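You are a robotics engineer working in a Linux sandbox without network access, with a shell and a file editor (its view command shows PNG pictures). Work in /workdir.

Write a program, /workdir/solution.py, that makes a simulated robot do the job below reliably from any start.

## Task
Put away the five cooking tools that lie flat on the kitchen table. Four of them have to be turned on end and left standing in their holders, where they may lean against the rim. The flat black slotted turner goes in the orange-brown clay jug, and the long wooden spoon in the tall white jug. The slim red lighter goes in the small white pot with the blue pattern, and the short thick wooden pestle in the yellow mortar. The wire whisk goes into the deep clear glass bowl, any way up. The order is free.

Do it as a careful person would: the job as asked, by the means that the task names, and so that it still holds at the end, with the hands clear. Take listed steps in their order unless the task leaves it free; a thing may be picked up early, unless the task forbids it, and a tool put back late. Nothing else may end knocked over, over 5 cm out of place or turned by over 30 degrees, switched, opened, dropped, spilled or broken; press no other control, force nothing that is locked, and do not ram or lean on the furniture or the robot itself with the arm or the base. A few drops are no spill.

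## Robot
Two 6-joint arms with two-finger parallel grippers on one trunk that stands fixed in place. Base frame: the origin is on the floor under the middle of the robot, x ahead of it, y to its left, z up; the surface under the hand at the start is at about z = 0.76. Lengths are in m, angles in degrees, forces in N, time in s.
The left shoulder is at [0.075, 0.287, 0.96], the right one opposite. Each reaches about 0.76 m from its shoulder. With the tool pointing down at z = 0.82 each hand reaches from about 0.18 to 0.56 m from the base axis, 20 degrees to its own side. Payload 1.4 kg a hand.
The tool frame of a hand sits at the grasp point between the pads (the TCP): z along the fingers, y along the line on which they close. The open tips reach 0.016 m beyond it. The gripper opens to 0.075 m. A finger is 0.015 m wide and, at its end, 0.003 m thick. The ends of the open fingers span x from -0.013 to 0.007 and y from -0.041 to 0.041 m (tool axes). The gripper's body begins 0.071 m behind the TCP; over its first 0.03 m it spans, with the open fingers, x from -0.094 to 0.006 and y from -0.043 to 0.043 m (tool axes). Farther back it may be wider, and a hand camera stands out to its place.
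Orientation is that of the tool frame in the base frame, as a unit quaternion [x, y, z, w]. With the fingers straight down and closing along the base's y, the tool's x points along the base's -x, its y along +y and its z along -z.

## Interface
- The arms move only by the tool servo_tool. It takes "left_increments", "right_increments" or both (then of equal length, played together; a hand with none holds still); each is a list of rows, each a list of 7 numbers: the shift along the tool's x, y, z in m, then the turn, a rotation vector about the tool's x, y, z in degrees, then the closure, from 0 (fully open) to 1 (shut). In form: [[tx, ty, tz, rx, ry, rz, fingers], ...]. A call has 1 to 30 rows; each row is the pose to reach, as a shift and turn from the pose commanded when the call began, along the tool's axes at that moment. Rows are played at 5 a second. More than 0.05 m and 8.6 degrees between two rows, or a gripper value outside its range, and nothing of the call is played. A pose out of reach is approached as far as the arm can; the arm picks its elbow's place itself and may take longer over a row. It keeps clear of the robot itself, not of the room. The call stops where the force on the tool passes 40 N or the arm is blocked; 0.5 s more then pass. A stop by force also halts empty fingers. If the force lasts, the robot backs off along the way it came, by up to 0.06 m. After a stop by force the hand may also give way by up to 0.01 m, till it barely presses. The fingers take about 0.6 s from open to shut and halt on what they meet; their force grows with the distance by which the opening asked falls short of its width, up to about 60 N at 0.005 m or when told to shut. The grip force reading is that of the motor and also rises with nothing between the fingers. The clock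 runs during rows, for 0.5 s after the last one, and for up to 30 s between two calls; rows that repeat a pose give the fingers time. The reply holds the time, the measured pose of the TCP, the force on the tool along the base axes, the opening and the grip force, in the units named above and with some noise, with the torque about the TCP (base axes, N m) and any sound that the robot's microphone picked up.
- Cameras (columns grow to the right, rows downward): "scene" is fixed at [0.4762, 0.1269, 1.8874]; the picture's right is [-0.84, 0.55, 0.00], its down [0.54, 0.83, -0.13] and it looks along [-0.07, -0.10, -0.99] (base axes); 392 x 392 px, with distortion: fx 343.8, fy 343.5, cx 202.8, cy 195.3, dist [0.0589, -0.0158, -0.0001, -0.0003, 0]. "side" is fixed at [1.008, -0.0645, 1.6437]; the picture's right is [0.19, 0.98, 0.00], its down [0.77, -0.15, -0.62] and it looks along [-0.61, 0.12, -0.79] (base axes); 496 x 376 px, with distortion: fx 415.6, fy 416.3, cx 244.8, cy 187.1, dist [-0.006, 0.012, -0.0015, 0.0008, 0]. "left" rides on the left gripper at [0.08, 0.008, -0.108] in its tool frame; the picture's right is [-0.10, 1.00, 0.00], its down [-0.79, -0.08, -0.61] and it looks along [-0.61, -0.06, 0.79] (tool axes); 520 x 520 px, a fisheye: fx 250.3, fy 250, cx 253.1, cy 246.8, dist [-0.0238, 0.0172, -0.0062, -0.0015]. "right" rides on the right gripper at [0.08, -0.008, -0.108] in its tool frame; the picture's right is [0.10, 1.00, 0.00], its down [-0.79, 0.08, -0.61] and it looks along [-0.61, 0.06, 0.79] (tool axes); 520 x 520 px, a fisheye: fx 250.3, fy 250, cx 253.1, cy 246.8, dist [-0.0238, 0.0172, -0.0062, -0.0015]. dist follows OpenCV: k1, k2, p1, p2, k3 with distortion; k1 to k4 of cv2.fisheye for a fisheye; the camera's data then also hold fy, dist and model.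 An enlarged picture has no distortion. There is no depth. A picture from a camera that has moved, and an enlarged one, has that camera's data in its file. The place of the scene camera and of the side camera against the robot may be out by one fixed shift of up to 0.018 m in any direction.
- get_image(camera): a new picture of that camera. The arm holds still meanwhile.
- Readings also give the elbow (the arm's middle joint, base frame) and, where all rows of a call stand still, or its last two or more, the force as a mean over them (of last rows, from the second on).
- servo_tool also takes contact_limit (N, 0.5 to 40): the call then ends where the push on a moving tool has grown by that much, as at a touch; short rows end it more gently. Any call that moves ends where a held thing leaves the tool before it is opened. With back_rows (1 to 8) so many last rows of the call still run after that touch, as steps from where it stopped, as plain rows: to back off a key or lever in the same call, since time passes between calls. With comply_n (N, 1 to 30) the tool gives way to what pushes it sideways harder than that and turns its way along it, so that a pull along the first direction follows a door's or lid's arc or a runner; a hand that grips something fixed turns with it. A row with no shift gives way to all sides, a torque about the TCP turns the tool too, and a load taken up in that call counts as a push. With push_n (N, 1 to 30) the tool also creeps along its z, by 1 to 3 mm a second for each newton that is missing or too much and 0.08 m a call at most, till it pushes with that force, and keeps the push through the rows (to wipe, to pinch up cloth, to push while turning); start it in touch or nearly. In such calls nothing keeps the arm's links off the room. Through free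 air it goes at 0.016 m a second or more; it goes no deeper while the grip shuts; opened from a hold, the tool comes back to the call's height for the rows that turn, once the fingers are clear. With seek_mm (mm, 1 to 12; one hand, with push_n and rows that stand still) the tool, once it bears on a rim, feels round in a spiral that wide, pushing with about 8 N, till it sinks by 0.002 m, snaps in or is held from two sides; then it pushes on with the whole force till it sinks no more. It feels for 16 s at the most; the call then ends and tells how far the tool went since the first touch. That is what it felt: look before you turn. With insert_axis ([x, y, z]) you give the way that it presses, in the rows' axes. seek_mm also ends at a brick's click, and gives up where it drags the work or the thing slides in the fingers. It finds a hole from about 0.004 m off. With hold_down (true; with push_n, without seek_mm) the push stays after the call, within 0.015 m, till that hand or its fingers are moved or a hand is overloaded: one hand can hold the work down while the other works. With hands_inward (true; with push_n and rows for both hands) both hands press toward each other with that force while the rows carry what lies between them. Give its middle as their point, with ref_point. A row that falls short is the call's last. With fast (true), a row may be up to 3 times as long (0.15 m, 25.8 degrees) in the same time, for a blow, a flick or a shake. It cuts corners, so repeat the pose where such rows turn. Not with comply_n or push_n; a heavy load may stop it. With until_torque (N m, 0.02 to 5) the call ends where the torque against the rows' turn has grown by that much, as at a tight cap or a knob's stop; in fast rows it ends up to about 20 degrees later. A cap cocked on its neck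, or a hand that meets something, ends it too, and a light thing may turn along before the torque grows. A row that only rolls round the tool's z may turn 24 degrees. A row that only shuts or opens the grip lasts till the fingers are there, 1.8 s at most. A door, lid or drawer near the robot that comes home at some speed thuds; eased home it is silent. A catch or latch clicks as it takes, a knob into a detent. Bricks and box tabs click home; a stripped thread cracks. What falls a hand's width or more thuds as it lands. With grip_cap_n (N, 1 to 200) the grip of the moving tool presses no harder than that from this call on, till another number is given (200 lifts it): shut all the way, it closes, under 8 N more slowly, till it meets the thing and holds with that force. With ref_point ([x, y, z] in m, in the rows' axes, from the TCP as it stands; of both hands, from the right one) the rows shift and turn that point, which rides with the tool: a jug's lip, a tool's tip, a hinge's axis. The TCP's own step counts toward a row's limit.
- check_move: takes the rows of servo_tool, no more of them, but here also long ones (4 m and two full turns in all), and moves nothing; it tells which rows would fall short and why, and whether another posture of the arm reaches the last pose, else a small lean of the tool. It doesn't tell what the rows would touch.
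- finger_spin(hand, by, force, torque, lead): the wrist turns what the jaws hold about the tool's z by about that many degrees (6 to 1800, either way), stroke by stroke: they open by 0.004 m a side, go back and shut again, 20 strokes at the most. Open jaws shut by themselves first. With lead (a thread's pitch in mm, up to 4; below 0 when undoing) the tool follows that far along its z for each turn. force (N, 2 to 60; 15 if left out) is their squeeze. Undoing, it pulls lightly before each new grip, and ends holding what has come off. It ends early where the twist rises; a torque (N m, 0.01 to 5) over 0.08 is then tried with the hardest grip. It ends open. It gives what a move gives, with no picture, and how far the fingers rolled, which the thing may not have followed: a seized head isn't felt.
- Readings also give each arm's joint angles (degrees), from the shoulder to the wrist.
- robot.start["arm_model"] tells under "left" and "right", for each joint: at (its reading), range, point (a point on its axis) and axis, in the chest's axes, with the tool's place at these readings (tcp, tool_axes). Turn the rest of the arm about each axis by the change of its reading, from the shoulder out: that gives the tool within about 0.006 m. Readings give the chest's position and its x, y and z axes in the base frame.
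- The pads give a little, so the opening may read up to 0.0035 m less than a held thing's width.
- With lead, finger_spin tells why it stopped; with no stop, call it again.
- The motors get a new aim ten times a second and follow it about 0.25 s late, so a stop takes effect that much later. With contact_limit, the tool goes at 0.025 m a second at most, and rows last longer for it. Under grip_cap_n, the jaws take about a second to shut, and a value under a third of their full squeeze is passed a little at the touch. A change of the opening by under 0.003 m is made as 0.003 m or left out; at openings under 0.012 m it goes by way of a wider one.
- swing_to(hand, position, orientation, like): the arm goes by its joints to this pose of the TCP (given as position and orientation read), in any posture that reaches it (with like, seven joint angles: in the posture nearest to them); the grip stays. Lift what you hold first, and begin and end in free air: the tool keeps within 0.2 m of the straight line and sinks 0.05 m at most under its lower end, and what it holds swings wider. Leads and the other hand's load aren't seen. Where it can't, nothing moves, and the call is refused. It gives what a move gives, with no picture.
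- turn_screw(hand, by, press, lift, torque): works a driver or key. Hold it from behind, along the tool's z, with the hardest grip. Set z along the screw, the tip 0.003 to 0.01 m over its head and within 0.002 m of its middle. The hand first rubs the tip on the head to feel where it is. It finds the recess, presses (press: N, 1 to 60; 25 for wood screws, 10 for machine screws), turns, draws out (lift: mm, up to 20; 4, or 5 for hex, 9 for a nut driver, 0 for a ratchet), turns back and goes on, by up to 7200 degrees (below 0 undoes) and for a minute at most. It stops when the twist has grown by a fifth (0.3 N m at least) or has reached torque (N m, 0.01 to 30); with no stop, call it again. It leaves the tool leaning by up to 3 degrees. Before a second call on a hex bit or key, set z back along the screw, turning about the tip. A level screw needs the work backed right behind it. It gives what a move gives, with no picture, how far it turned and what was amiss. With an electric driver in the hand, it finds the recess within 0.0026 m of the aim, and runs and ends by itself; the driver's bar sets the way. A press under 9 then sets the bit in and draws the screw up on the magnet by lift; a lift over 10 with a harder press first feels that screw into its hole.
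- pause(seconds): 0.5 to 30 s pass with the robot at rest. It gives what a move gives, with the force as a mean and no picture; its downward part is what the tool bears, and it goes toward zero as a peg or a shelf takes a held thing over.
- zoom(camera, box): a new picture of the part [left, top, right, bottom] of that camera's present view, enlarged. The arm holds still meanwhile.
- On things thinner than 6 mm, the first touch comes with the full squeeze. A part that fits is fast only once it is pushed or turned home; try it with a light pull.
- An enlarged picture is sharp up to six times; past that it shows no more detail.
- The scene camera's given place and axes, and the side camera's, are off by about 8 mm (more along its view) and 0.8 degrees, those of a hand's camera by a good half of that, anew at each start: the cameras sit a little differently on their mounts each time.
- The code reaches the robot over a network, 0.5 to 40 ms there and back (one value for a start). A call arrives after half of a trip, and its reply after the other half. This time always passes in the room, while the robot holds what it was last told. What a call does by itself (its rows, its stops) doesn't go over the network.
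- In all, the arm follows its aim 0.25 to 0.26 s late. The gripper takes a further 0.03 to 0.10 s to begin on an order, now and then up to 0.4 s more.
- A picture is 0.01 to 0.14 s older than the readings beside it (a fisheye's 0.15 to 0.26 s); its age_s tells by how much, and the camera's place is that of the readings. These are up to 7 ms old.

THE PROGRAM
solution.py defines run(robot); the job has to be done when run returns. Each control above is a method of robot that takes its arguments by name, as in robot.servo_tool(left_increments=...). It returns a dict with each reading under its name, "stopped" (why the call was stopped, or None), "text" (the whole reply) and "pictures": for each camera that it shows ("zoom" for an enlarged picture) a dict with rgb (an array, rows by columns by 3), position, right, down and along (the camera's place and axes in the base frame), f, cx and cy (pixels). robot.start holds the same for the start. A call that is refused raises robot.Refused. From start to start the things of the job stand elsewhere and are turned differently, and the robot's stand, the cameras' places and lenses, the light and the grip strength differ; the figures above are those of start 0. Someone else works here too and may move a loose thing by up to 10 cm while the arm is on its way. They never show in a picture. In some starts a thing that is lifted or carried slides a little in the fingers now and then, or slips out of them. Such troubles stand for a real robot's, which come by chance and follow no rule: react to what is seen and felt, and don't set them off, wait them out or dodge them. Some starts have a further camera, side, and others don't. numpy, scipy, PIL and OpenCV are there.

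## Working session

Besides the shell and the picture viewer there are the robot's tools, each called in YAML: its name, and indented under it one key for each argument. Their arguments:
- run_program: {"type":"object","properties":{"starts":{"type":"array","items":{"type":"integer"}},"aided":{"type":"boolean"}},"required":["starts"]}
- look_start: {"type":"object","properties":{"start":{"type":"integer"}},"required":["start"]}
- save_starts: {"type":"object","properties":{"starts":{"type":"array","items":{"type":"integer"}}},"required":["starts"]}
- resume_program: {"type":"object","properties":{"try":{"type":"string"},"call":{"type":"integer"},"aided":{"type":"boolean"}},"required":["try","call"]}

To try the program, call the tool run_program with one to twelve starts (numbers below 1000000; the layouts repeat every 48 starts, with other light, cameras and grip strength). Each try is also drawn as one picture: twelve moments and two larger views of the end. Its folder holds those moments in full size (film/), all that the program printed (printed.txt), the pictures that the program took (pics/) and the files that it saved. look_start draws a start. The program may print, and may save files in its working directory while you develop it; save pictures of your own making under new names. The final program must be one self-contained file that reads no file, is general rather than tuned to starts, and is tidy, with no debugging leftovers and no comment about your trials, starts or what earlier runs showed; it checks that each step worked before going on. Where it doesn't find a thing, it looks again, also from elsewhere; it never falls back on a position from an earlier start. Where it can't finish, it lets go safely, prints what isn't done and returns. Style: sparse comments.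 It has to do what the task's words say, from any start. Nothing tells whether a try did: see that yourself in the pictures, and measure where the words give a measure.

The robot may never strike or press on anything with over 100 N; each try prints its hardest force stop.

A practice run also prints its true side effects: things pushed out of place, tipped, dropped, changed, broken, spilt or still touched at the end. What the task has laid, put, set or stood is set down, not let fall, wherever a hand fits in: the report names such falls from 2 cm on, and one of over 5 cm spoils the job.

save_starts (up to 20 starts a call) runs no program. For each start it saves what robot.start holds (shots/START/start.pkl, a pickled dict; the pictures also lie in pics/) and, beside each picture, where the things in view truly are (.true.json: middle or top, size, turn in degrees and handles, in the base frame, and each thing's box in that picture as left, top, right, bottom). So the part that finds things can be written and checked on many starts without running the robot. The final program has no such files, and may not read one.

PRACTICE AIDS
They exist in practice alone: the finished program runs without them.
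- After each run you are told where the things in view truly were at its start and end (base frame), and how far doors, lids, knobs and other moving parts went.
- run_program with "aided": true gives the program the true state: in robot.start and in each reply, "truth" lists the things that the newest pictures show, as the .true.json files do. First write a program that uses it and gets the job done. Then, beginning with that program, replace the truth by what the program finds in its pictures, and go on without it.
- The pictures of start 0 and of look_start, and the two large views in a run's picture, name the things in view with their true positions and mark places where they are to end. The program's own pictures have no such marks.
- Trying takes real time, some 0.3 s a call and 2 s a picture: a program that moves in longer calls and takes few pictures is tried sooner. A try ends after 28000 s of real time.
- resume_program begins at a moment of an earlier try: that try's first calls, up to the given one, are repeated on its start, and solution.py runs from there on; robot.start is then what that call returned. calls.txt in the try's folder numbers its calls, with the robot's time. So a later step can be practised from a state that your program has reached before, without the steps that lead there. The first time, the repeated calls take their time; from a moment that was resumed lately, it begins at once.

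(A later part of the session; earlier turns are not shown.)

```bash
cd /workdir/dev; cat src/d_rig.py src/e_survey.py
```

```text
class Trouble(Exception):
    """A step didn't work."""


def hand_balls(width):
    fingers = [FINGER_BALLS * [1, side, 1, 1] + [0, side * width / 2, 0, 0] for side in (1, -1)]
    balls = np.concatenate(fingers + [PALM_BALLS])
    return balls[:, :3], balls[:, 3]


class Fingers:
    """The open fingers, as a landmark for their own camera."""
    name, faint = "fingers", False

    def outline(self, eye):
        return joined([segments([spaced(edge * [1, side, 1], 0.002)]) for edge in FINGER_EDGES for side in (1, -1)])


class Arm:
    """One arm: what its readings are off by, the load (a tool in the hand's frame), and its moves."""

    def __init__(self, rig, name):
        start = rig.robot.start
        self.rig, self.name = rig, name
        self.chain = Chain(start["arm_model"][name], np.array(start["chest position"]))
        self.offsets, self.shift = Unknown([1, 2, 3, 5, 3, 3]), Unknown([0.004] * 3)
        self.seat = Unknown(spread(0.45, 0.7))
        self.mount = inverse(self.reading) @ Lens(start["pictures"][name]).given
        self.bias, self.width, self.load = pose(), OPEN, None

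    def read(self, what):
        return self.rig.reply[f"{self.name}_{what}"]

    @property
    def reading(self):
        return pose(self.read("position"), Rot.from_quat(self.read("orientation")).as_matrix())

    @property
    def q(self):
        return self.chain.inverse(self.reading)[0]

    @property
    def M(self):
        return self.forward(self.q) @ self.bias

    @property
    def held(self):
        return self.load.moved(self.M @ self.load.M)

    @property
    def grasping(self):
        return self.read("opening") > 0.004

    def forward(self, q):
        """Where the tool truly is when the joints read q."""
        return self.chain.forward(q + self.offsets.x)[0] @ pose(self.shift.x)

    def inverse(self, M):
        """What the joints read when the tool is at M, and how far they keep from their limits. A stretched arm sways."""
        q, fold = self.chain.inverse(M @ pose(-self.shift.x))
        q = q - self.offsets.x
        low, high = self.chain.limits.T
        return q, np.minimum(np.minimum(q - low, high - q).min(-1), (np.minimum(fold, fold - self.offsets.x[2]) - 20) / 2)

    def link_balls(self, q):
        points = self.chain.forward(q + self.offsets.x)[1]
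        return np.einsum("bj,...jk->...bk", LINK_BALLS[:, :-1], points), LINK_BALLS[:, -1]

    def balls(self):
        centres, radii = hand_balls(self.read("opening"))
        return joined([self.link_balls(self.q), (carry(self.M, centres), radii)])

    def play(self, poses, **options):
        """Sends poses, in the terms of the readings. They count from the reading, which makes up for the sag."""
        last = self.reading
        for k in range(0, len(poses), 30):
            steps, last = inverse(last) @ poses[k:k + 30], poses[k:k + 30][-1]
            rows = np.c_[steps[:, :3, 3], Rot.from_matrix(steps[:, :3, :3]).as_rotvec(degrees=True),
                         np.full(len(steps), 1 - self.width / OPEN)]
            self.rig.reply = self.rig.robot.servo_tool(**{self.name + "_increments": rows.tolist()}, **options)
            if self.rig.reply["stopped"]:
                raise Trouble(f"the {self.name} arm stopped: {self.rig.reply['stopped']}")
            if self.load and not self.grasping:
                raise Trouble(f"the {self.load.name} has slipped out")

    def set_fingers(self, width):
        self.width = min(width, OPEN)
        self.play(np.array([self.reading] * 3))

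    def follow(self, path):
        """Moves the joints through the postures of path, with a soft start and end."""
        q = spaced(np.array([self.q, *path]), 0.2, 6)
        poses = self.chain.forward(q)[0]
        change = inverse(poses[:-1]) @ poses[1:]
        effort = np.maximum.reduce([np.linalg.norm(change[:, :3, 3], axis=1) / 0.05,
                                    Rot.from_matrix(change[:, :3, :3]).magnitude() / np.radians(8.6),
                                    np.abs(np.diff(q, axis=0)).max(1) / 9])
        done = np.r_[0, np.cumsum(effort)] / (0.6 if self.load else 0.8)
        count = int(done[-1]) + 1
        at = np.r_[np.arange(0.5, count), count] / count
        self.bias = pose()
        self.play(poses[np.minimum(np.searchsorted(done, at * done[-1]), len(poses) - 1)])
        if np.any(np.abs(twist_of(inverse(self.reading) @ poses[-1])) > spread(10, 40)):
            raise Trouble(f"the {self.name} arm fell short")

    def line(self, M, speed=0.08, **options):
        """Moves the tool straight to M."""
        goal = self.chain.forward(self.inverse(M @ inverse(self.bias))[0])[0]
        twist = twist_of(inverse(self.reading) @ goal)
        count = int(max(np.linalg.norm(twist[3:]) * 5 / speed, np.degrees(np.linalg.norm(twist[:3])) / 3)) + 1
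        self.play(self.reading @ step(np.arange(1, count + 1)[:, None] / count * twist), **options)

    def descend(self, poses):
        """Goes down through these poses, and makes sure that nothing is in the way."""
        for M in poses:
            self.line(M, 0.08 if self.M[2, 3] - M[2, 3] > 0.02 else 0.035)
            note("descend", M[2, 3], (self.M[:3, 3] - M[:3, 3]) * 1000)
            if self.M[2, 3] - M[2, 3] > 0.02:
                raise Trouble(f"something is in the way of the {self.name} arm")

    def set_down(self, M):
        """Lowers the load to M, and a little farther if it doesn't bear there yet."""
        self.descend(raised(M, [0.012]))
        for goal in raised(M, [0, -0.006, -0.012]):
            self.descend([goal])
            lag = self.M[2, 3] - goal[2, 3]
            if lag > 0.004:
                return self.line(raised(self.M, lag / 2))


class Rig:
    """The robot with its cameras."""

    def __init__(self, robot):
        self.robot, self.reply, self.random = robot, robot.start, np.random.default_rng(0)
        self.arms = [Arm(self, name) for name in ("left", "right")]
        self.fixed = {name: (Lens(picture), Unknown(spread(0.7, 12)))
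                      for name, picture in robot.start["pictures"].items() if name in ("scene", "side")}

    @property
    def loads(self):
        return [arm.held for arm in self.arms if arm.load]

    def other(self, arm):
        return self.arms[arm is self.arms[0]]

    def zoom(self, camera, point, size):
        lens, error = self.fixed[camera]
        half = min(size / 2 * lens.f[0] / np.linalg.norm(point - lens.eye), lens.size.min() / 2 - 1)
        centre = np.clip(lens.project(np.asarray(point)), half, lens.size - half)
        picture = self.robot.zoom(camera=camera, box=np.r_[centre - half, centre + half].tolist())["pictures"]["zoom"]
        view = View(picture, lambda view: view.given @ step(error.x), [error], spread(0, 0),
                    joined(arm.balls() for arm in self.arms), self.loads)
        view.camera = camera
        return view

    def overview(self):
        spots = [("scene", (x, y, TABLE), 0.5) for x in (0.39, 0.71) for y in (-0.34, 0.02, 0.38)]
        spots += [("side", (0.52, y, TABLE + 0.04), 0.65) for y in (-0.2, 0.2) if "side" in self.fixed]
        return [self.zoom(*spot) for spot in spots]

    def hand_view(self, arm):
        self.reply = self.robot.pause(seconds=0.5)
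        q, bias = arm.q, arm.bias
        picture = self.robot.get_image(camera=arm.name)["pictures"][arm.name]
        upper = tuple(part[:len(UPPER_BALLS)] for part in arm.link_balls(q))
        view = View(picture, lambda view: arm.forward(q) @ bias @ step(arm.seat.x) @ step(view.error.x) @ arm.mount,
                    [arm.offsets, arm.shift, arm.seat], spread(0.25, 2), joined([upper, self.other(arm).balls()]), self.loads)
        view.arm, view.unmasked = arm, view.valid.copy()
        finger = FINGER_HULL + [0, arm.read("opening") / 2, 0]
        for hull in (finger, finger * [1, -1, 1], np.r_[PALM_HULL, PALM_HULL * [1, -1, 1]]):
            corners = cv2.convexHull(np.int32(view.project(carry(arm.M, hull))))
            cv2.fillConvexPoly(view.valid, corners, 0)
            cv2.polylines(view.valid, [corners], True, 0, 9)
        return view

    def seat_camera(self, arm, views):
        """Finds where the arm's camera sits against the open fingers."""
        shift, copies = Unknown(spread(0, 5)), [copy.copy(view) for view in views]
        for view in copies:
            view.place, view.unknowns = lambda _: step(shift.x) @ arm.mount, [shift]
            view.valid, view.screens, view.wooden = view.unmasked, None, None
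            view.update()
        shift.x = -climb([Sight(view, Fingers()) for view in copies], step, shift.sigma)
        fit(copies, [Fingers()], {}, [shift], (3, 2, 2))
        arm.mount = step(shift.x) @ arm.mount


LANDMARKS = ("mortar", "clay jug", "turner", "lighter", "whisk")
SEARCH_ORDER = ("mortar", "clay jug", "white jug", "pot", "bowl", "turner", "lighter", "whisk", "spoon", "pestle")


def turn_handle(jug, views, things):
    """Turns a jug about its axis to where something of its colour stands out from it."""
    def score(M):
        points, total = carry(M, jug.handle), 0
        for view in views:
            beyond = points + 0.3 * unit(points - view.eye)
            clear = ~np.any([thing.hides(beyond, view.eye) for thing in things if thing.name in VESSELS], 0)
            total += (likeness(view.colours(points[clear], things, None), jug.name) - 0.4).sum() if clear.any() else 0
        return total

    jug.M = max(jug.M @ pose(R=turn(np.radians(np.arange(0, 360, 5))[:, None] * UP)), key=score)


def settle(thing, views, things, sigma, count=120, blurs=(1.5, 1, 0)):
    """Moves a thing, within sigma, to where the pictures show it."""
    M, sights = thing.M, [Sight(view, thing, things) for view in views]
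    x = climb(sights, lambda x: M @ step(x, thing.centre) @ inverse(M), sigma, count, blurs)
    thing.M = M @ step(x, thing.centre)
    if not thing.faint:
        fit(views, without(things, thing.name) + [thing], {thing.name: sigma}, reaches=(3, 2))


def ranked(found, views, things):
    return sorted(((resemblance(thing, views, things), thing) for thing in found), key=lambda pair: -pair[0])


def find(name, views, things, table, count=6):
    """The likeliest places of a thing, each with its score, the best first."""
    found = Map(views, name, without(things, name)).candidates(count, table)
    for thing in found:
        settle(thing, views, things, thing.slack)
    return ranked(found, views, things)


def find_standing(name, holder, views, things):
    """The likeliest pose of a tool that leans in its holder, with its score."""
    tool, found = Tool(name, pose()), []
    rolls = (0,) if name in ("pestle", "whisk") else (0, 90)
    for stand in STANDS[name]:
        ways = combinations((stand.leans[-1], stand.rest, stand.rest + 8), np.arange(0, 360, 24), rolls)
        found += [tool.moved(M) for M in tool.upright(holder, stand, *ways)]
    for sigma, count, blurs, keep in ((spread((25, 5, 5), (3, 8, 8)), 100, (3, 1.5), 6), (spread((15, 3, 3), 4), 300, (1.5, 1, 0), 1)):
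        for tool in found:
            settle(tool, views, [holder], sigma, count, blurs)
        best = ranked([tool for tool in found if holder.contains(tool)] or found, views, things)[:keep]
        found = [tool for _, tool in best]
    return best[0]


def register(view, things, sigma, blurs):
    """Searches for the error of a hand camera's view that lays the things' outlines on edges."""
    view.error.x[:] = 0
    view.update()
    tool = view.M @ inverse(view.arm.mount)
    pivot = view.arm.mount[:3, 3]
    sights = [Sight(view, thing, things) for thing in things]
    x = climb(sights, lambda x: tool @ inverse(step(x, pivot)) @ inverse(tool), sigma, 1200, blurs)
    view.error.x = twist_of(step(x, pivot))
    view.update()


def register_fixed(views, things):
    """Searches for the error of a fixed camera that lays the things' outlines on the edges in its views."""
    pivot = np.mean([thing.middle for thing in things], 0)
    sights = [Sight(view, thing, things) for view in views for thing in things]
    x = climb(sights, lambda x: step(x, pivot), spread(0.8, 20), 1500, (9, 5, 2.5, 1))
    views[0].unknowns[0].x = twist_of(inverse(views[0].given) @ inverse(step(x, pivot)) @ views[0].M)
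    for view in views:
        view.update()


def calibrate(rig, views, things):
    unknowns = [error for _, error in rig.fixed.values()] + [view.error for view in views]
    unknowns += [u for arm in rig.arms for u in (arm.offsets, arm.shift, arm.seat)]
    fit(views, things, {thing.name: thing.slack * [1, 1, 1, 2, 2, 1] for thing in things}, unknowns, (5, 4, 3, 3, 2, 2))
```

```bash
cd /workdir/dev; cat src/f_plan.py
```

```text
# Without a stand, the tool is first shifted on the table.
Plan = namedtuple("Plan", "cost arm grip stand", defaults=(None,) * 3)
FINGER_TIPS = metres([(5, 0, 16), (-10.5, 0, 16), (-14, 0, 12), (-25, 0, -1)])
HOVER, SPARE, RETREAT, DETOUR = 0.06, 0.024, 0.08, 3


def shortfall(value, wanted):
    return np.clip(1 - value / wanted, 0, None) ** 2


def grips_at(stations, rolls=(0, -8, 8, -16, 16)):
    """Grips as rows: station, tilt along the tool, roll about it, which way round, and rank of the station."""
    k, tilt, roll, facing = combinations(np.arange(len(stations)), np.arange(-50, 51, 10), rolls, (1, -1))
    return np.c_[metres(stations)[k], np.radians(tilt), np.radians(roll), facing, k]


def grip_poses(tool, grips):
    """Poses of the hand in these grips on a lying tool, with the fingertips on or over the table, and their costs."""
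    s, tilt, roll, facing, rank = np.atleast_2d(grips).T
    along = unit(tool.M[:3, 0] * [1, 1, 0])
    down = np.sin(roll)[:, None] * np.cross(UP, along) - np.cos(roll)[:, None] * UP
    cos, sin = np.cos(tilt)[:, None], np.sin(tilt)[:, None]
    M = pose(carry(tool.M, tool.axis_at(s)), axes(facing[:, None] * (cos * along - sin * down), cos * down + sin * along))
    width, slope = tool.width_at(s), np.abs(np.sin(roll))
    lowest = carry(M, FINGER_TIPS)[..., 2].min(1) - (width + SPARE) / 2 * slope - TABLE
    rise = np.maximum(-lowest, 0)
    bite = M[:, 2, 3] - TABLE - (lowest + rise + (width + SPARE / 2) * slope)
    M[:, :3, 3] -= (rise / np.cos(roll))[:, None] * down
    cost = 0.3 * rank + (tilt / 0.6) ** 2 + (roll / 0.25) ** 2 + 4 * shortfall(bite, 0.006)
    centres, radii = hand_balls(width.min())
    rest = centres[:, 2] < -0.008
    return M, np.where((tool.distance(carry(M, centres[rest])) - radii[rest]).min(1) > -0.002, cost, np.inf)


class Planner:
    """Grips, placings and paths for one arm among the things. It shuns hand poses near those that have missed."""

    def __init__(self, arm, things, table, misses):
        self.arm, self.things, self.table, self.misses = arm, things, table, misses
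        self.other = arm.rig.other(arm).balls()

    def distance(self, centres, radii, things):
        x, z = centres[..., 0], centres[..., 2]
        base, far = np.maximum(x - 0.15, z - 0.91), np.maximum(0.88 - x, z - 1.02)
        distances = [thing.distance(centres) + 0.005 * thing.lying for thing in things]
        return (np.min(distances + [base, far, ball_distance(centres, *self.other) - 0.015], 0) - radii).min(-1)

    def clearance(self, q, width, load=None, ignore=None, gripping=False):
        """For each posture, how far the arm and its load keep from everything."""
        M = self.arm.forward(q)
        own, radii = hand_balls(width)
        links, thick = self.arm.link_balls(q)
        hand, things = carry(M, own), without(self.things, ignore)
        least = [self.distance(hand, radii, things), self.distance(links[:, 4:], thick[4:], things) - 0.002,
                 1.5 * (hand[..., 2] - TABLE - radii)[:, own[:, 2] < (-0.04 if gripping else 1)].min(1)]
        if load:
            centres, sizes = (part[::2] for part in load.balls())
            centres, sizes = carry(M, centres), sizes + 0.08 * np.linalg.norm(centres, axis=1)
            inner = np.linalg.norm(centres[:, :, None] - links[:, None], axis=-1) - thick - sizes[:, None]
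            least += [self.distance(centres, sizes, things), (centres[..., 2] - TABLE - sizes).min(1), inner.min((1, 2))]
        return np.min(least, 0)

    def rate(self, cost, stages, width, ignore, gripping=False):
        """Adds the cost of going straight through stages of poses: infinite where the arm can't or would touch."""
        margin = np.min([self.arm.inverse(M)[1] for M in stages], 0)
        total, able = np.full(len(margin), np.inf), np.nonzero((margin > 0.5) & (cost < np.inf))[0]
        if len(able):
            room = np.min([self.clearance(self.arm.inverse(M[able])[0], width, None, ignore, gripping) for M in stages], 0)
            total[able] = np.where(room > 0.002, 6 * shortfall(margin[able], 12) + 8 * shortfall(room, 0.026), np.inf)
        for miss in self.misses:
            total += 4 * np.exp(-(((stages[0] - miss) / (0.4, 0.4, 0.4, 0.04)) ** 2).sum((1, 2)))
        return cost + total

    def rate_on_table(self, cost, M, width, name):
        return self.rate(cost, raised(M, [[0], [HOVER / 2], [HOVER]]), width + SPARE, name, True)

    def rate_grips(self, tool, grips, shifts=np.eye(4)):
        M, cost = grip_poses(tool, grips)
        return self.rate_on_table(cost, shifts @ M, tool.width_at(np.atleast_2d(grips)[:, 0]).max(), tool.name)

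    def placings(self, tool, holder, stand):
        """Paths of the tool into its holder, and their costs. To spare reach, it may enter tipped toward the arm."""
        lean, way, roll, tipped = combinations(stand.leans, np.arange(0, 360, 45), np.arange(0, 360, 15), (0, 1))
        depth, bottom = holder.height + 0.025 - stand.up / 1000, holder.M[:3, 3]
        heights = np.r_[depth, np.linspace(depth - 0.01, 0.025, 2 + int((depth - 0.035) / 0.05)), 0]
        tips = np.outer(np.maximum(heights - 0.025, 0), 2.2 * tipped)[..., None] * unit(np.cross(bottom - self.arm.chain.base, UP))
        T = tool.upright(holder, stand, lean, way, roll)
        paths = raised(step(np.concatenate([tips, 0 * tips], -1), bottom) @ T, heights[:, None])
        centres, radii = (part[::2] for part in tool.own_balls())
        room = self.distance(carry(paths[[0, -1]], centres), radii, without(self.things, tool.name, holder.name)).min(0)
        sink = tool.length / 2 * (np.cos(np.radians(lean)) - np.cos(np.radians(stand.leans[0])))
        return paths, np.where(room > 0.01, stand.cost + 90 * sink + 0.4 * tipped + 3 * shortfall(room, 0.04), np.inf)

    def rate_placings(self, load, paths, cost):
        """A tall tool should lean away from the hand, so that it doesn't follow the fingers as they leave."""
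        along, (entry, midway, M) = paths[-1, :, :3, 0], paths[[0, 2, -1]] @ inverse(load.M)
        tall = np.maximum(load.length * np.abs(along[:, 2]) - 0.17, 0)
        cost = cost + 12 * tall * (1 - dot(unit(along[:, :2]), unit(M[:, :2, 2])))
        return self.rate(cost, [M, midway, entry, M @ pose(-RETREAT / 2 * UP), M @ pose(-RETREAT * UP)], 0.045, load.name)

    def placing(self, holder, inertia):
        """The best path of the load into its holder. Inertia is the cost of a degree's move to its beginning."""
        load, options = self.arm.load, []
        for stand in STANDS[load.name]:
            paths, cost = self.placings(load, holder, stand)
            move = np.abs(self.arm.inverse(paths[0] @ inverse(load.M))[0] - self.arm.q).max(1)
            cost = self.rate_placings(load, paths, cost) + inertia * move
            options.append((cost.min(), paths[:, cost.argmin()]))
        cost, path = min(options, key=lambda option: option[0])
        note("placing", cost, path[0, :3, 0], path[-1, :3, 0])
        if cost == np.inf:
            raise Trouble(f"the {load.name} can't be brought into the {holder.name} as it is held")
        return path

    def holds(self, tool, holder, stand, grips, cost):
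        """Yields the index and the whole cost of grips that beat all before them, with the placing counted in."""
        placings, best = self.placings(tool, holder, stand), np.inf
        for k in np.argsort(cost)[:70]:
            if cost[k] + stand.cost >= best:
                return
            load = tool.moved(inverse(grip_poses(tool, grips[k])[0][0]) @ tool.M)
            whole = cost[k] + self.rate_placings(load, *placings).min()
            if whole < best:
                best = whole
                yield k, whole

    def direct_plans(self, tool, holder):
        for stand in STANDS[tool.name]:
            grips = grips_at(stand.stations)
            for k, cost in self.holds(tool, holder, stand, grips, self.rate_grips(tool, grips)):
                yield Plan(cost, self.arm, grips[k], stand)

    def shifts(self, tool):
        """Motions that bring a lying tool to a free place on the table, and their costs."""
        x, y, yaw = combinations(np.arange(0.26, 0.68, 0.03), np.arange(-0.54, 0.5, 0.03), np.radians(np.arange(0, 360, 30)))
        shifts = pose(np.c_[x, y, 0 * x], turn(yaw[:, None] * UP)) @ pose(-tool.middle * [1, 1, 0])
        points = carry(shifts, tool.skin()[np.r_[0:30:5, 29]])
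        inset = self.table.inset(points).min(1)
        gap = np.min([thing.gap(points) for thing in footing(without(self.things, tool.name))], 0).min(1)
        free = (inset > 0.035) & (gap > 0.035) & ((self.table.bare(points) > 0.025) | (tool.gap(points) < 0.03)).all(1)
        cost = 2 * shortfall(inset, 0.1) + shortfall(gap, 0.08) + 2 * np.hypot(x - tool.middle[0], y - tool.middle[1])
        return shifts[free], cost[free]

    def rate_onward(self, tool, holder, shifts):
        """The cost of putting the tool away after each of the shifts."""
        least = np.full(len(shifts), np.inf)
        for stand in STANDS[tool.name]:
            grips = grips_at(stand.stations, (0,))
            own = grip_poses(tool, grips)[1]
            for k, whole in list(self.holds(tool, holder, stand, grips, own))[-2:]:
                least = np.minimum(least, whole - own[k] + self.rate_grips(tool, grips[k], shifts))
        return least

    def shift_plans(self, tool, shifts, cost):
        grips = grips_at(SHIFT_STATIONS[tool.name])
        first = self.rate_grips(tool, grips)
        for facing in (1, -1):
            for k in np.argsort(np.where(grips[:, 3] == facing, first, np.inf))[:3]:
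                if first[k] < np.inf:
                    onward = cost + self.rate_grips(tool, grips[k], shifts) - grip_poses(tool, grips[k])[1]
                    yield Plan(DETOUR + first[k] + onward.min(initial=np.inf), self.arm, grips[k])

    def route(self, goal, width):
        """A smooth path of postures to goal that keeps clear of things, with a load low and over the table."""
        arm, start, load, random = self.arm, self.arm.q, self.arm.load, self.arm.rig.random
        low, high = arm.chain.limits.T + [(4, 4, 34, 4, 4, 4), (-4,) * 6]
        t = np.linspace(0, 1, 36)[:, None]
        k = np.arange(5)
        weights = np.array([1, 4, 6, 4, 1]) * t ** k * (1 - t) ** (4 - k)
        straight = start + k[:, None] / 4 * (goal - start)

        def judge(knots):
            q = weights @ knots
            room = self.clearance(q.reshape(-1, 6), width, load).reshape(q.shape[:2])
            least = np.minimum(room[0, 0] + 0.002 * np.arange(len(t)), room[0, -1] + 0.002 * np.arange(len(t))[::-1])
            tight = np.maximum(np.minimum(least - 0.004, 0.012) - room, 0).sum(1)
            cost = np.linalg.norm(np.diff(q, axis=1), axis=2).sum(1) / 100 + 20 * shortfall(room, 0.045).mean(1) + 300 * tight
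            if load:
                middle = carry(arm.forward(q), load.middle[None])[..., 0, :]
                cost += (8 * middle[..., 2] + 30 * np.maximum(0.06 - self.table.inset(middle), 0)).mean(1)
            return cost, tight, room

        _, _, room = judge(straight[None])
        if room.min() > 0.045 and not load:
            return weights @ straight
        best = np.array([straight] * 6)
        best[1:, 1:4] = arm.inverse(raised(arm.forward(straight[1:4]), np.linspace(0.05, 0.3, 5)[:, None]))[0]
        for size in (25, 18, 12, 8, 5, 3):
            knots = np.r_[best, best[random.integers(len(best), size=50)]]
            knots[len(best):, 1:4] += size * random.normal(size=(50, 3, 6)) * (random.random((50, 3, 6)) < 0.5)
            knots[:, 1:4] = np.clip(knots[:, 1:4], low, high)
            cost, tight, room = judge(knots)
            best = knots[np.argsort(cost)[:5]]
        note("route", room[cost.argmin(), ::5] * 1000)
        if tight[cost.argmin()] > 0.01:
            raise Trouble(f"the {arm.name} arm has no free way")
        return weights @ best[0]


def good_shifts(tool, holder, planners):
    """Shifts of a lying tool, the best for putting it away first, and their costs."""
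    shifts, cost = planners[0].shifts(tool)
    cost = cost + np.min([planner.rate_onward(tool, holder, shifts) for planner in planners], 0).clip(0, 20)
    order = np.argsort(cost)
    return shifts[order], cost[order]


def plan_for(tool, holder, planners):
    """The cheapest way to put a tool away, or to shift it first to where that is easier."""
    plans = [Plan(np.inf)] + [plan for planner in planners for plan in planner.direct_plans(tool, holder)]
    if min(plan.cost for plan in plans) > DETOUR + 1.5:
        shifts, cost = good_shifts(tool, holder, planners)
        plans += [plan for planner in planners for plan in planner.shift_plans(tool, shifts[:200], cost[:200])]
    return min(plans, key=lambda plan: plan.cost)
```

```bash
cd /workdir/dev; cat src/g_job.py
```

```text
# The least score at which a thing counts as seen.
SEEN = {"pestle": 0.12, "spoon": 0.2, "turner": 0.3, "lighter": 0.3, "whisk": 0.2, "mortar": 0.14, "pot": 0.17,
        "white jug": 0.2, "clay jug": 0.2, "bowl": 0.2, "cup": 0.2}
STANDING, TRIES, ROUNDS = 0.14, 7, 40


class Scene:
    """What is known about the table, and the ways to look at it."""

    def __init__(self, robot):
        self.rig, self.table, self.cups, self.misses = Rig(robot), None, [], []
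        self.known, self.scores, self.missing, self.released = {}, {}, set(SEARCH_ORDER), set()
        self.tours = itertools.cycle([SURVEY[1::2], SURVEY[::2], SURVEY])

    @property
    def things(self):
        return list(self.known.values())

    @property
    def sure(self):
        return without(self.things, *self.missing)

    def planner(self, arm):
        return Planner(arm, self.things + self.cups, self.table, self.misses)

    def travel(self, arm, q):
        arm.follow(self.planner(arm).route(q, max(arm.width, 0.03)))

    def park(self):
        for arm in self.rig.arms:
            if np.abs(arm.q - PARK).max() > 5:
                self.travel(arm, PARK)

    def tour(self, postures):
        """Pictures of the table from both hands."""
        views = []
        for arm in self.rig.arms:
            arm.set_fingers(OPEN)
            for q in postures[self.planner(arm).clearance(postures, OPEN) > 0.03]:
                self.travel(arm, q)
                views.append(self.rig.hand_view(arm))
            self.park()
        return views

    def search(self, name, views):
        """Looks for a thing anywhere on the table and, if it has left the hand there, in its holder."""
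        found = [pair for pair in find(name, views, self.sure, self.table) if pair[0] > SEEN[name]]
        if name in self.released and HOLDERS[name] not in self.missing:
            holder = self.known[HOLDERS[name]]
            score, tool = find_standing(name, holder, views, self.sure)
            note("standing", score, tool)
            found += [(1.4 * score, tool)] if score > STANDING and holder.contains(tool) else []
        note("search", name, [s for s, _ in found], [t for _, t in found[:1]])
        if found:
            self.known[name] = max(found, key=lambda pair: pair[0])[1]
            self.missing.discard(name)
            if name in HANDLES:
                turn_handle(self.known[name], views, self.sure)

    def survey(self):
        """Calibrates cameras and arms on the things that are easy to see, then finds all."""
        rig = self.rig
        for arm in rig.arms:
            arm.follow([PARK])
        fixed = rig.overview()
        above = [view for view in fixed if view.camera == "scene"]
        self.table = Table(above)
        for name in LANDMARKS:
            self.search(name, above)
        hands = self.tour(SURVEY)
        for arm in rig.arms:
            rig.seat_camera(arm, [view for view in hands if view.arm is arm][:4])
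        for sigma, blurs in ((spread(4, 12), (6, 4, 2, 1)), (spread(1, 4), (3, 1.5, 1))):
            for view in hands:
                register(view, self.things, sigma, blurs)
            calibrate(rig, above + hands, self.things)
        if "side" in rig.fixed:
            register_fixed(fixed[len(above):], self.things)
            calibrate(rig, fixed + hands, self.things)
        self.table = Table(fixed + hands)
        self.known, self.missing = {}, set(SEARCH_ORDER)
        for name in SEARCH_ORDER:
            self.search(name, fixed + hands)
        for view in hands:
            register(view, self.things, spread(1, 4), (3, 1.5, 1))
        calibrate(rig, fixed + hands, self.things)
        self.cups = [cup for score, cup in find("cup", fixed + hands, self.things, self.table, 4) if score > SEEN["cup"]]
        self.scores = {thing.name: match(thing, fixed, self.things)[0] for thing in self.things}
        note("survey", self.scores, [arm.offsets.x for arm in rig.arms], [cup.middle for cup in self.cups])
        snapshot(self, "survey", fixed + hands)

    def review(self):
        """With the arms parked, checks that everything is in its place, and searches for what isn't."""
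        fixed = self.rig.overview()
        snapshot(self, "review", fixed)
        note("review", {t.name: match(t, fixed, self.things)[0] for t in self.things})
        for name, thing in self.known.items():
            if name in self.scores and match(thing, fixed, self.things)[0] < 0.7 * self.scores[name]:
                self.missing.add(name)
        for name in self.released - set(self.scores) - self.missing:
            self.missing.add(name)
            self.search(name, fixed)
            if self.known[name].lying:
                self.missing.add(name)
        if self.missing:
            hands = self.tour(next(self.tours))
            for view in hands:
                self.align(view)
            snapshot(self, "tour", fixed + hands)
            for name in SEARCH_ORDER:
                if name in self.missing:
                    self.search(name, fixed + hands)
        self.scores = {thing.name: match(thing, fixed, self.things)[0] for thing in self.things}

    def align(self, view):
        register(view, self.sure, spread(0.8, 4), (3, 1.5, 1))
        view.error.sigma = spread(0.6, 4)
        fit([view], self.sure, {}, [view.error], (3, 2, 2))

    def look(self, arm, spot=None):
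        """Pictures from the hand and, of a spot, from the fixed cameras. They tell where the hand truly is."""
        view = self.rig.hand_view(arm)
        self.align(view)
        arm.bias = arm.bias @ step(view.error.x)
        note("bias", arm.name, twist_of(arm.bias) * np.r_[[57.3] * 3, [1000] * 3])
        return [view] + [self.rig.zoom(camera, spot, 0.45) for camera in self.rig.fixed if spot is not None]

    def track(self, name, views):
        """Brings a thing's place up to date from close by, and tells whether it has been moved."""
        snapshot(self, "track " + name, views)
        thing = self.known[name]
        before = thing.skin()
        settle(thing, views, self.things, thing.slack)
        score = resemblance(thing, views, self.things)
        others = [pair for pair in find(name, views, self.things, self.table, 3)
                  if np.linalg.norm(pair[1].middle - thing.middle) < 0.15]
        note("track", name, score, [s for s, _ in others], thing)
        if others and others[0][0] > max(1.3 * score, SEEN[name]):
            score, self.known[name] = others[0]
        if score < 0.5 * SEEN[name]:
            self.missing.add(name)
            raise Trouble(f"the {name} isn't where it was")
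        return np.linalg.norm(self.known[name].skin().mean(0) - before.mean(0)) > 0.015

    def check_vessels(self, views):
        """Makes sure that no vessel in these pictures has come to stand somewhere else."""
        for thing in without(self.sure, *TOOLS):
            values = np.concatenate([Sight(view, thing, self.things).agreement(blur=1) for view in views])
            note("vessel", thing.name, len(values), values.mean() if len(values) else 0)
            if len(values) > 40 and values.mean() < 0.5 * SEEN[thing.name]:
                for score, other in find(thing.name, views, self.things, self.table, 3)[:1]:
                    if score > SEEN[thing.name] and 0.015 < np.linalg.norm(other.middle - thing.middle) < 0.15:
                        self.known[thing.name] = other
                        self.missing.add(thing.name)
                        raise Trouble(f"the {thing.name} has been moved")

    def gauge(self, arm, views):
        """Measures how the load lies in the hand. It takes clear signs to count as having slid or swung."""
        snapshot(self, "gauge " + arm.load.name, views)
        firm, loose = spread((3, 1, 1), (1.5, 2, 2)), spread((4, 8, 1), (9, 2, 8))
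        best, scores = None, []
        for swing in (0, 0, 15, -15, 30, -30, 45, -45, 60, -60, 75, -75, 90, -90):
            tool = arm.load.moved(arm.M @ arm.load.pivoted(np.radians(swing)).M)
            tool.centre = inverse(arm.load.M)[:3, 3]
            settle(tool, views, self.things, loose if scores else firm, 700, (2.5, 1.5, 1, 0))
            score = match(tool, views, self.things)[0]
            scores.append(score / 1.4 - 0.12 if swing else score / 1.2 - 0.02 if scores else score)
            best = tool if scores[-1] == max(scores) else best
            if len(scores) > 1 and max(scores) > 0.2:
                break
        note("gauge", scores, twist_of(inverse(arm.M @ arm.load.M @ pose(best.centre)) @ best.M @ pose(best.centre)) * np.r_[[57.3] * 3, [1000] * 3], best.moved(best.M))
        arm.load = best.moved(inverse(arm.M) @ best.M)


class Job(Scene):
    """The steps of the work."""

    def __init__(self, robot):
        super().__init__(robot)
        self.tries = dict.fromkeys(HOLDERS, 0)

    def pick(self, arm, name, grip):
        width = self.known[name].width_at(grip[0])
        arm.set_fingers(width + SPARE)
        self.travel(arm, arm.inverse(raised(grip_poses(self.known[name], grip)[0][0], HOVER))[0])
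        views = self.look(arm, self.known[name].middle)
        self.check_vessels(views)
        if self.track(name, views):
            self.missing.add(name)
            raise Trouble(f"the {name} has been moved")
        tool, at = self.known[name], self.known[name].axis_at(grip[0])
        M = grip_poses(tool, grip)[0][0]
        try:
            arm.descend(raised(M, [HOVER - 0.005, 0.02]))
            if not tool.faint:
                score = match(tool, self.look(arm), self.things)[0]
                note("near", name, score)
                if score < 0.05:
                    raise Trouble(f"the {name} isn't under the fingers")
            arm.descend(raised(M, [0.008, 0]))
            arm.set_fingers(0)
            note("shut", width, arm.read("opening"))
            if not arm.grasping or abs(arm.read("opening") + 0.001 - width) > 0.007:
                raise Trouble(f"the fingers missed the {name}")
        except Trouble:
            self.misses.append(M)
            self.missing.add(name)
            arm.set_fingers(width + SPARE)
            arm.line(raised(arm.M, HOVER))
            raise
        own = inverse(arm.M) @ self.known.pop(name).M
        arm.load = tool.moved(pose(carry(own, at[None])[0] * [1, 0, 1], axes(own[:3, 0] * [1, 0, 1], -UP)) @ pose(-at))
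        self.released.discard(name)
        self.scores.pop(name, None)
        arm.line(raised(arm.M, HOVER))
        self.gauge(arm, self.look(arm, arm.held.middle))

    def let_go(self, arm):
        self.known[arm.load.name], arm.load = arm.held, None
        gap = arm.read("opening")
        for spare in (0.005, SPARE):
            arm.set_fingers(gap + spare)

    def leave(self, arm):
        """Lets go and draws the fingers back. Over the load's holder, looks how it stands there."""
        name, holder = arm.load.name, self.known[HOLDERS[arm.load.name]]
        self.let_go(arm)
        poses = arm.M @ pose(-RETREAT * np.linspace(1, 0.25, 4)[:, None] * UP)
        if holder.gap(self.known[name].skin()).min() < 0.03:
            self.released.add(name)
        for M in poses[self.planner(arm).rate(0, [poses], arm.width, name) < np.inf][:1]:
            arm.line(M, 0.05)
        del self.known[name]
        if name in self.released:
            views = self.look(arm, holder.middle)
            snapshot(self, "leave " + name, views)
            score, self.known[name] = find_standing(name, holder, views, self.things)
            note("left", score, self.known[name])

    def lay(self, arm):
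        """Lays the load down where it is easy to put away from. If it hangs, the table turns it level."""
        name, planner = arm.load.name, self.planner(arm)
        tool = arm.load.moved(pose(np.r_[arm.held.middle[:2] - arm.load.centre[:2], TABLE]))
        shifts, onward = good_shifts(tool, self.known[HOLDERS[name]], [self.planner(each) for each in self.rig.arms])
        for limit in (180, 40, 20):
            M = shifts @ tool.M @ inverse(arm.load.crosswise(limit).M)
            cost = planner.rate_on_table(onward, M, arm.read("opening"), name)
            note("lay", limit, cost.min(initial=np.inf))
            if cost.min(initial=np.inf) < np.inf:
                break
        else:
            raise Trouble(f"there is no room to lay the {name} down")
        M, T = M[cost.argmin()], shifts[cost.argmin()] @ tool.M
        hang = max(TABLE - carry(M, arm.load.skin())[:, 2].min(), 0)
        self.travel(arm, arm.inverse(raised(M, HOVER + hang))[0])
        self.gauge(arm, self.look(arm, arm.held.middle))
        M = T @ inverse(arm.load.crosswise(limit).M)
        arm.descend(raised(M, np.arange(HOVER + hang - 0.005, 0.03, -0.03)))
        arm.set_down(M)
        self.let_go(arm)
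        self.known[name].M = T
        arm.line(raised(arm.M, HOVER), 0.05)
        self.track(name, self.look(arm, self.known[name].middle))

    def aim(self, arm, holder):
        """Brings the load above its holder, higher where the arm's reach allows, and gives its path into it."""
        for attempt in range(5):
            path = self.planner(arm).placing(self.known[holder], 0.05 if attempt else 0.003)
            poses = raised(path[0] @ inverse(arm.load.M), [0.03, 0.02, 0.01, 0])
            above = poses[np.r_[arm.inverse(poses[:-1])[1] > 3, True].argmax()]
            if attempt and np.all(np.abs(twist_of(inverse(arm.M) @ above)) < spread(12, 35)):
                arm.line(above)
                return path
            self.travel(arm, arm.inverse(above)[0])
            views = self.look(arm, self.known[holder].middle)
            self.track(holder, views)
            self.gauge(arm, views)
        raise Trouble(f"the {arm.load.name} doesn't come to rest above the {holder}")

    def stand(self, arm):
        """Stands the load in its holder."""
        name, holder = arm.load.name, HOLDERS[arm.load.name]
        path = self.aim(arm, holder)
        try:
            arm.descend(path[1:-1] @ inverse(arm.load.M))
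            views = self.look(arm, self.known[holder].middle)
            self.check_vessels(views)
            self.gauge(arm, views)
            arm.set_down(path[-1] @ inverse(arm.load.M))
        except Trouble:
            self.misses.append(path[-1] @ inverse(arm.load.M))
            for M in path[::-1] @ inverse(arm.load.M):
                if arm.grasping and M[2, 3] > arm.M[2, 3]:
                    arm.line(M)
            raise
        self.leave(arm)

    def put_away(self, name):
        """Puts a tool in its holder, or shifts it to where that is easier."""
        self.tries[name] += 1
        plan = plan_for(self.known[name], self.known[HOLDERS[name]], [self.planner(arm) for arm in self.rig.arms])
        note("plan", name, plan.cost, plan.arm and plan.arm.name, plan.grip, plan.stand and plan.stand.foot)
        if plan.cost == np.inf:
            raise Trouble(f"no grip on the {name} is free")
        self.pick(plan.arm, name, plan.grip)
        if plan.stand:
            self.stand(plan.arm)
        else:
            self.lay(plan.arm)

    def clear(self):
        """Empties the hands and takes the arms out of the way."""
        for arm in self.rig.arms:
            if arm.load and arm.grasping:
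                self.lay(arm)
            elif arm.load:
                self.missing.add(arm.load.name)
                self.leave(arm)
        self.park()

    def done(self, name):
        return not self.missing & {name, HOLDERS[name]} and self.known[HOLDERS[name]].contains(self.known[name])

    def ready(self, name):
        if self.missing & {name, HOLDERS[name]} or self.done(name) or self.tries[name] >= TRIES:
            return False
        pestle = self.known.get("pestle")
        return not (name == "spoon" and pestle and pestle.lying and overlap(pestle, [self.known[name]]))

    def work(self):
        idle = 0
        for _ in range(ROUNDS):
            try:
                self.clear()
                self.review()
                ready = [name for name in HOLDERS if self.ready(name)]
                idle = 0 if ready else idle + 1
                if ready:
                    self.put_away(min(ready, key=lambda name: self.tries[name] // 3))
                elif not self.missing or idle == 3:
                    return
            except (Trouble, self.rig.robot.Refused) as trouble:
                print("Trying again:", trouble)
        self.clear()


def run(robot):
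    job = Job(robot)
    try:
        job.survey()
        job.work()
    except (Trouble, robot.Refused) as trouble:
        print("Giving up:", trouble)
    for name, holder in HOLDERS.items():
        held = any(load.name == name for load in job.rig.loads)
        print(f"The {name} is {'in' if not held and job.done(name) else 'NOT seen in'} the {holder}.")
```

```bash
cd /workdir/dev; sed -n 208,215p src/b_things.py; sed -n 1,50p src/c_vision.py; cat t43.py; cat build.py; ls /workdir /workdir/shots | head -150 | tr '\n' ' '
```

```text
    along = unit(way) @ centres.T
    between = (along > 0.03) & (along < np.linalg.norm(way, axis=1)[:, None])
    return (between & (dot(centres, centres) - along ** 2 < radii ** 2)).any(1)


def packed(image, one=ONE):
    """A picture of short integers, which spares memory."""
    return np.int16(np.rint(image * one))


def sample(image, uv):
    """The values of a packed picture at these pixels."""
    flat = uv.reshape(-1, 2).astype(np.float32)
    grid = np.resize(flat, (len(flat) // 1024 + 1, 1024, 2))
    values = cv2.remap(image, grid, None, cv2.INTER_LINEAR).reshape(-1, *image.shape[2:])
    return values[:len(flat)].reshape(uv.shape[:-1] + image.shape[2:]) / ONE


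def doubled(normal):
    x, y = normal[..., 0], normal[..., 1]
    return np.stack([x * x - y * y, 2 * x * y], -1)


def edge_field(log, matt):
    """Edge strength, 0 to 1, times the cosine and sine of twice the angle of the normal. Matt: without highlights."""
    soft = cv2.GaussianBlur(log, (0, 0), 0.9)
    if matt:
        soft = 1.4 * np.log(np.maximum(np.exp(soft[..., 0]) - 0.5 * np.exp(soft[..., 2]) + 12, 25))
    gx, gy = (np.atleast_3d(cv2.Sobel(soft, cv2.CV_32F, *order)) / 8 for order in ((1, 0), (0, 1)))
    xx, yy, xy = (gx * gx).mean(2), (gy * gy).mean(2), (gx * gy).mean(2)
    size = np.sqrt(xx + yy) + 1e-6
    return np.stack([xx - yy, 2 * xy], -1) / (size * (cv2.dilate(size, np.ones((3, 3), np.uint8)) + 0.025))[..., None]


def blend(name, edge, colour_at):
    share, weights = WOODEN[name]
    return (1 - share) * edge + share * np.tanh(sum(colour_at(tap) @ w for tap, w in zip(TAPS, np.float32(weights))))


def tint_of(log):
    return np.concatenate([-np.diff(log, axis=-1), log[..., 1:2]], -1)


def likeness(tint, name):
    usual, stray = np.float32(TINTS[name]).reshape(2, 3)
    return np.exp(-0.5 * np.square(np.square((tint - usual) / stray)).sum(-1))


class Lens:
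    def __init__(self, picture):
        self.f = np.array([picture["f"], picture.get("fy", picture["f"])])
        self.c = np.array([picture["cx"], picture["cy"]])
        self.model, self.dist = picture.get("model"), picture.get("dist")
exec(open('/workdir/dev/rp.py').read())
import sys,resource,tracemalloc
P=Play(sys.argv[1]); print({o['pictures'][k]['rgb'].shape for n,t,kw,o in P.log for k in o.get('pictures',{})})
P.log=P.log[:60]
import gc; gc.collect()
def snapshot(*a): pass
DEV['out']='/tmp'
tracemalloc.start()
job=Job(Recorder(P))
pf=find
def find(*a,**k):
    tracemalloc.reset_peak(); r=pf(*a,**k); real_print(a[0],[x>>20 for x in tracemalloc.get_traced_memory()]); return r
try: job.survey()
except Done: pass
real_print([x>>20 for x in tracemalloc.get_traced_memory()],resource.getrusage(0).ru_maxrss>>10)
import glob,sys,re
s=''.join(open(f).read() for f in sorted(glob.glob('/workdir/dev/src/*.py')))
if 'final' in sys.argv:
    s=''.join(l for l in s.splitlines(True) if not re.match(r'\s*(note|snapshot)\(',l))
else:
    s+=open('/workdir/dev/devtail.py').read()
    for f in sys.argv[1:]: s+=open(f).read()
compile(s,'solution.py','exec')
open('/workdir/solution.py','w').write(s); print(len(s.splitlines()),'lines')
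/workdir: dev pics runs shots solution.py start0 view  /workdir/shots: 0 1 10 11 12 13 14 15 16 17 18 19 2 20 21 22 23 24 25 26 27 28 29 3 30 31 32 33 34 35 36 37 38 39 4 40 41 42 43 44 45 46 47 48 49 5 50 51 52 53 54 55 56 57 58 59 6 7 8 9 
```

```bash
cd /workdir/dev; cat rp.py; cat devtail.py; ls /workdir/runs | tail -30 | tr '\n' ' '; ls /workdir/runs/012_start344 /workdir/runs/012_start344/pics | head -40 | tr '\n' ' '; df -h /workdir | tail -1
```

```text
exec(open('/workdir/dev/dv.py').read())
exec(open('/workdir/dev/devtail.py').read().split('plain_run = run')[0])
import os
class Done(Exception): pass
class Play:
    """returns the logged replies in order"""
    class Refused(Exception): pass
    def __init__(s,run,stop=10**9): s.start,s.log=runlog(run); s.k=0; s.stop=stop
    def __getattr__(s,name):
        def call(**k):
            if s.k>=min(len(s.log),s.stop): raise Done()
            n,t,kw,o=s.log[s.k]
            assert n==name,(s.k,n,name)
            s.k+=1; return o
        return call
def restore(run):
    DEV['out']='/tmp/'+run
    st=pickle.load(open(DEV['out']+'/state.pkl','rb')); P=Play(run); job=Job(Recorder(P))
    job.known={n:(Tool if n in TOOLS else Vessel)(n,M) for n,M in st['known'].items()}; job.cups=[Vessel('cup',M) for M in st['cups']]
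    for k,x in st['fixed'].items(): job.rig.fixed[k][1].x=x
    for a,x in zip(job.rig.arms,st['arms']): a.offsets.x,a.shift.x,a.seat.x,a.mount=x
    job.table=Table.__new__(Table); job.table.__dict__.update(st['table']); job.scores=st['scores']
    seek(job,P,st['k']); return job,P
def seek(job,P,k):
    """the next call is number k+1"""
    P.k=k; DEV['log']=P.log[:k]
    for n,t,kw,o in P.log[:k]:
        if 'left_position' in o: job.rig.reply=o
        job.rig.robot.see(o)
def survey_views(job,P):
    F=[];H=[]; k0=P.k
    for k,(n,t,kw,o) in enumerate(P.log[:k0]):
        if n=='zoom': seek(job,P,k); F.append(job.rig.zoom(kw['camera'],np.array([.5,0,.8]),.5))
        if n=='pause' and P.log[k+1][0]=='get_image': seek(job,P,k); H.append(job.rig.hand_view(job.rig.arms[P.log[k+1][2]['camera']=='right']))
    seek(job,P,k0); return F,H


import pickle, time, traceback, os
np.set_printoptions(precision=3, suppress=True, linewidth=220)
DEV = dict(log=[], events=[], truth={}, n=0, t0=time.process_time(), out='.')
TRUE_NAMES = {'wooden spoon': 'spoon', 'glass bowl': 'bowl', 'blue and white pot': 'pot', 'milk jug': 'white jug'}


def fmt(a):
    if isinstance(a, Thing):
        t = DEV['truth'].get(a.name)
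        o = f"[{a.name} mid {a.middle} x {a.M[:3, 0]}"
        if t and a.name in TOOLS: o += f" err {((a.middle - t['centre']) * 1000).round().astype(int)} true yaw {t['yaw']} tilt {t['tilt']}"
        return o + "]"
    if isinstance(a, dict): return ' '.join(f'{k[:5]}={fmt(v)}' for k, v in a.items())
    if isinstance(a, (list, tuple)): return '(' + ' '.join(fmt(v) for v in a) + ')'
    if isinstance(a, (float, np.floating)): return f'{a:.3f}'
    if isinstance(a, np.ndarray) and np.abs(a).max(initial=0) > 3: return str(a.round(1))
    return str(a)


def note(*args):
    NOTES.append(' '.join([f"#{len(DEV['log'])} c{time.process_time() - DEV['t0']:.0f}", *[fmt(a) for a in args]]))
    if DEV['out'] != '.': real_print(NOTES[-1])


NOTES, real_print = [], print


def print(*args, **k):
    NOTES.append(f"#{len(DEV['log'])} PRINT " + ' '.join(map(str, args)))
    if not str(args[0]).startswith('The ') or 'NOT' in args[0]: real_print(f"#{len(DEV['log'])}", *args)


def snapshot(job, tag, views):
    vs = [dict(picture=v.picture, M=v.M.copy(), screens=v.screens, valid=np.packbits(v.valid > 0), loads=[(t.name, t.M) for t in v.loads],
               arm=v.arm.name if hasattr(v, 'arm') else None) for v in views]
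    DEV['events'].append(dict(tag=tag, k=len(DEV['log']), views=vs, known={n: t.M.copy() for n, t in job.known.items()}, missing=set(job.missing),
                              cups=[c.M for c in job.cups], truth=dict(DEV['truth']), table=job.table.__dict__,
                              arms=[dict(M=a.M, q=a.q, load=a.load and (a.load.name, a.load.M), offsets=a.offsets.x.copy(), shift=a.shift.x.copy(), mount=a.mount) for a in job.rig.arms]))


plain_init = View.__init__


def keeping_init(self, picture, *args):
    self.picture = picture
    plain_init(self, picture, *args)


View.__init__ = keeping_init


class Recorder:
    def __init__(self, robot):
        self.robot, self.start, self.Refused = robot, robot.start, robot.Refused
        self.see(self.start)

    def see(self, out):
        for t in out.get('truth') or []:
            if 'centre' in t: DEV['truth'][TRUE_NAMES.get(t['name'], t['name'])] = t

    def __getattr__(self, name):
        def call(**k):
            out = getattr(self.robot, name)(**k)
            DEV['log'].append((name, '', k, out))
            self.see(out)
            if out.get('stopped'): note('STOPPED', out['stopped'])
            for line in out.get('text', '').split('\n'):
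                if line and (' leant ' in line or not line.startswith(('left', 'right', 'time', 'chest', 'zoom', 'picture'))) and name in ('servo_tool', 'pause'): note('TEXT', line)
            return out
        return call


plain_run = run


def run(robot):
    recorder = Recorder(robot)
    try:
        plain_run(recorder)
    except Exception:
        print(traceback.format_exc())
    finally:
        note('end')
        if DEV['out'] == '.':
            pickle.dump((recorder.start, DEV['log'], DEV['events']), open('log.pkl', 'wb'))
            open('notes.txt', 'w').write('\n'.join(NOTES) + '\n')
006_start97 007_start27 007_start35 008_start27 009_start192 009_start198 009_start201 009_start204 010_start249 010_start252 010_start253 010_start257 010_start260 010_start280 010_start282 010_start285 011_start295 011_start299 011_start316 011_start322 011_start331 011_start335 012_start308 012_start337 012_start344 012_start346 012_start354 012_start364 012_start375 012_start378 /workdir/runs/012_start344: calls.txt film film.png log.pkl notes.txt pics printed.txt solution.py  /workdir/runs/012_start344/pics: 000_left.json 000_left.png 000_right.json 000_right.png 000_scene.json 000_scene.png 000_side.json 000_side.png 004_zoom.json 004_zoom.png 005_zoom.json 005_zoom.png 006_zoom.json 006_zoom.png 007_zoom.json 007_zoom.png 008_zoom.json 008_zoom.png 009_zoom.json 009_zoom.png 010_zoom.json 010_zoom.png 011_zoom.json 011_zoom.png 017_left.json 017_left.png 020_left.json 020_left.png 024_left.json /dev/vda        252G  7.4G   74G  10% /
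```

save_starts:
  starts: [344,1001,1002,1003,1004,1005,1006,1007,1008,1009,1010,1011,1012,1013,1014,1015,1016,1017,1018,1019]

```text
shots/344: start.pkl, pics/000_scene.true.json, pics/000_right.true.json, pics/000_left.true.json, pics/000_side.true.json
shots/1001: start.pkl, pics/000_scene.true.json, pics/000_right.true.json, pics/000_left.true.json, pics/000_side.true.json
shots/1002: start.pkl, pics/000_scene.true.json, pics/000_right.true.json, pics/000_left.true.json, pics/000_side.true.json
shots/1003: start.pkl, pics/000_scene.true.json, pics/000_right.true.json, pics/000_left.true.json, pics/000_side.true.json
shots/1004: start.pkl, pics/000_scene.true.json, pics/000_right.true.json, pics/000_left.true.json, pics/000_side.true.json
shots/1005: start.pkl, pics/000_scene.true.json, pics/000_right.true.json, pics/000_left.true.json, pics/000_side.true.json
shots/1006: start.pkl, pics/000_scene.true.json, pics/000_right.true.json, pics/000_left.true.json, pics/000_side.true.json
shots/1007: start.pkl, pics/000_scene.true.json, pics/000_right.true.json, pics/000_left.true.json, pics/000_side.true.json
shots/1008: start.pkl, pics/000_scene.true.json, pics/000_right.true.json, pics/000_left.true.json, pics/000_side.true.json
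shots/1009: start.pkl, pics/000_scene.true.json, pics/000_right.true.json, pics/000_left.true.json, pics/000_side.true.json
shots/1010: start.pkl, pics/000_scene.true.json, pics/000_right.true.json, pics/000_left.true.json, pics/000_side.true.json
shots/1011: start.pkl, pics/000_scene.true.json, pics/000_right.true.json, pics/000_left.true.json, pics/000_side.true.json
shots/1012: start.pkl, pics/000_scene.true.json, pics/000_right.true.json, pics/000_left.true.json, pics/000_side.true.json
shots/1013: start.pkl, pics/000_scene.true.json, pics/000_right.true.json, pics/000_left.true.json, pics/000_side.true.json
shots/1014: start.pkl, pics/000_scene.true.json, pics/000_right.true.json, pics/000_left.true.json, pics/000_side.true.json
shots/1015: start.pkl, pics/000_scene.true.json, pics/000_right.true.json, pics/000_left.true.json, pics/000_side.true.json
shots/1016: start.pkl, pics/000_scene.true.json, pics/000_right.true.json, pics/000_left.true.json, pics/000_side.true.json
shots/1017: start.pkl, pics/000_scene.true.json, pics/000_right.true.json, pics/000_left.true.json, pics/000_side.true.json
shots/1018: start.pkl, pics/000_scene.true.json, pics/000_right.true.json, pics/000_left.true.json, pics/000_side.true.json
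shots/1019: start.pkl, pics/000_scene.true.json, pics/000_right.true.json, pics/000_left.true.json, pics/000_side.true.json
```

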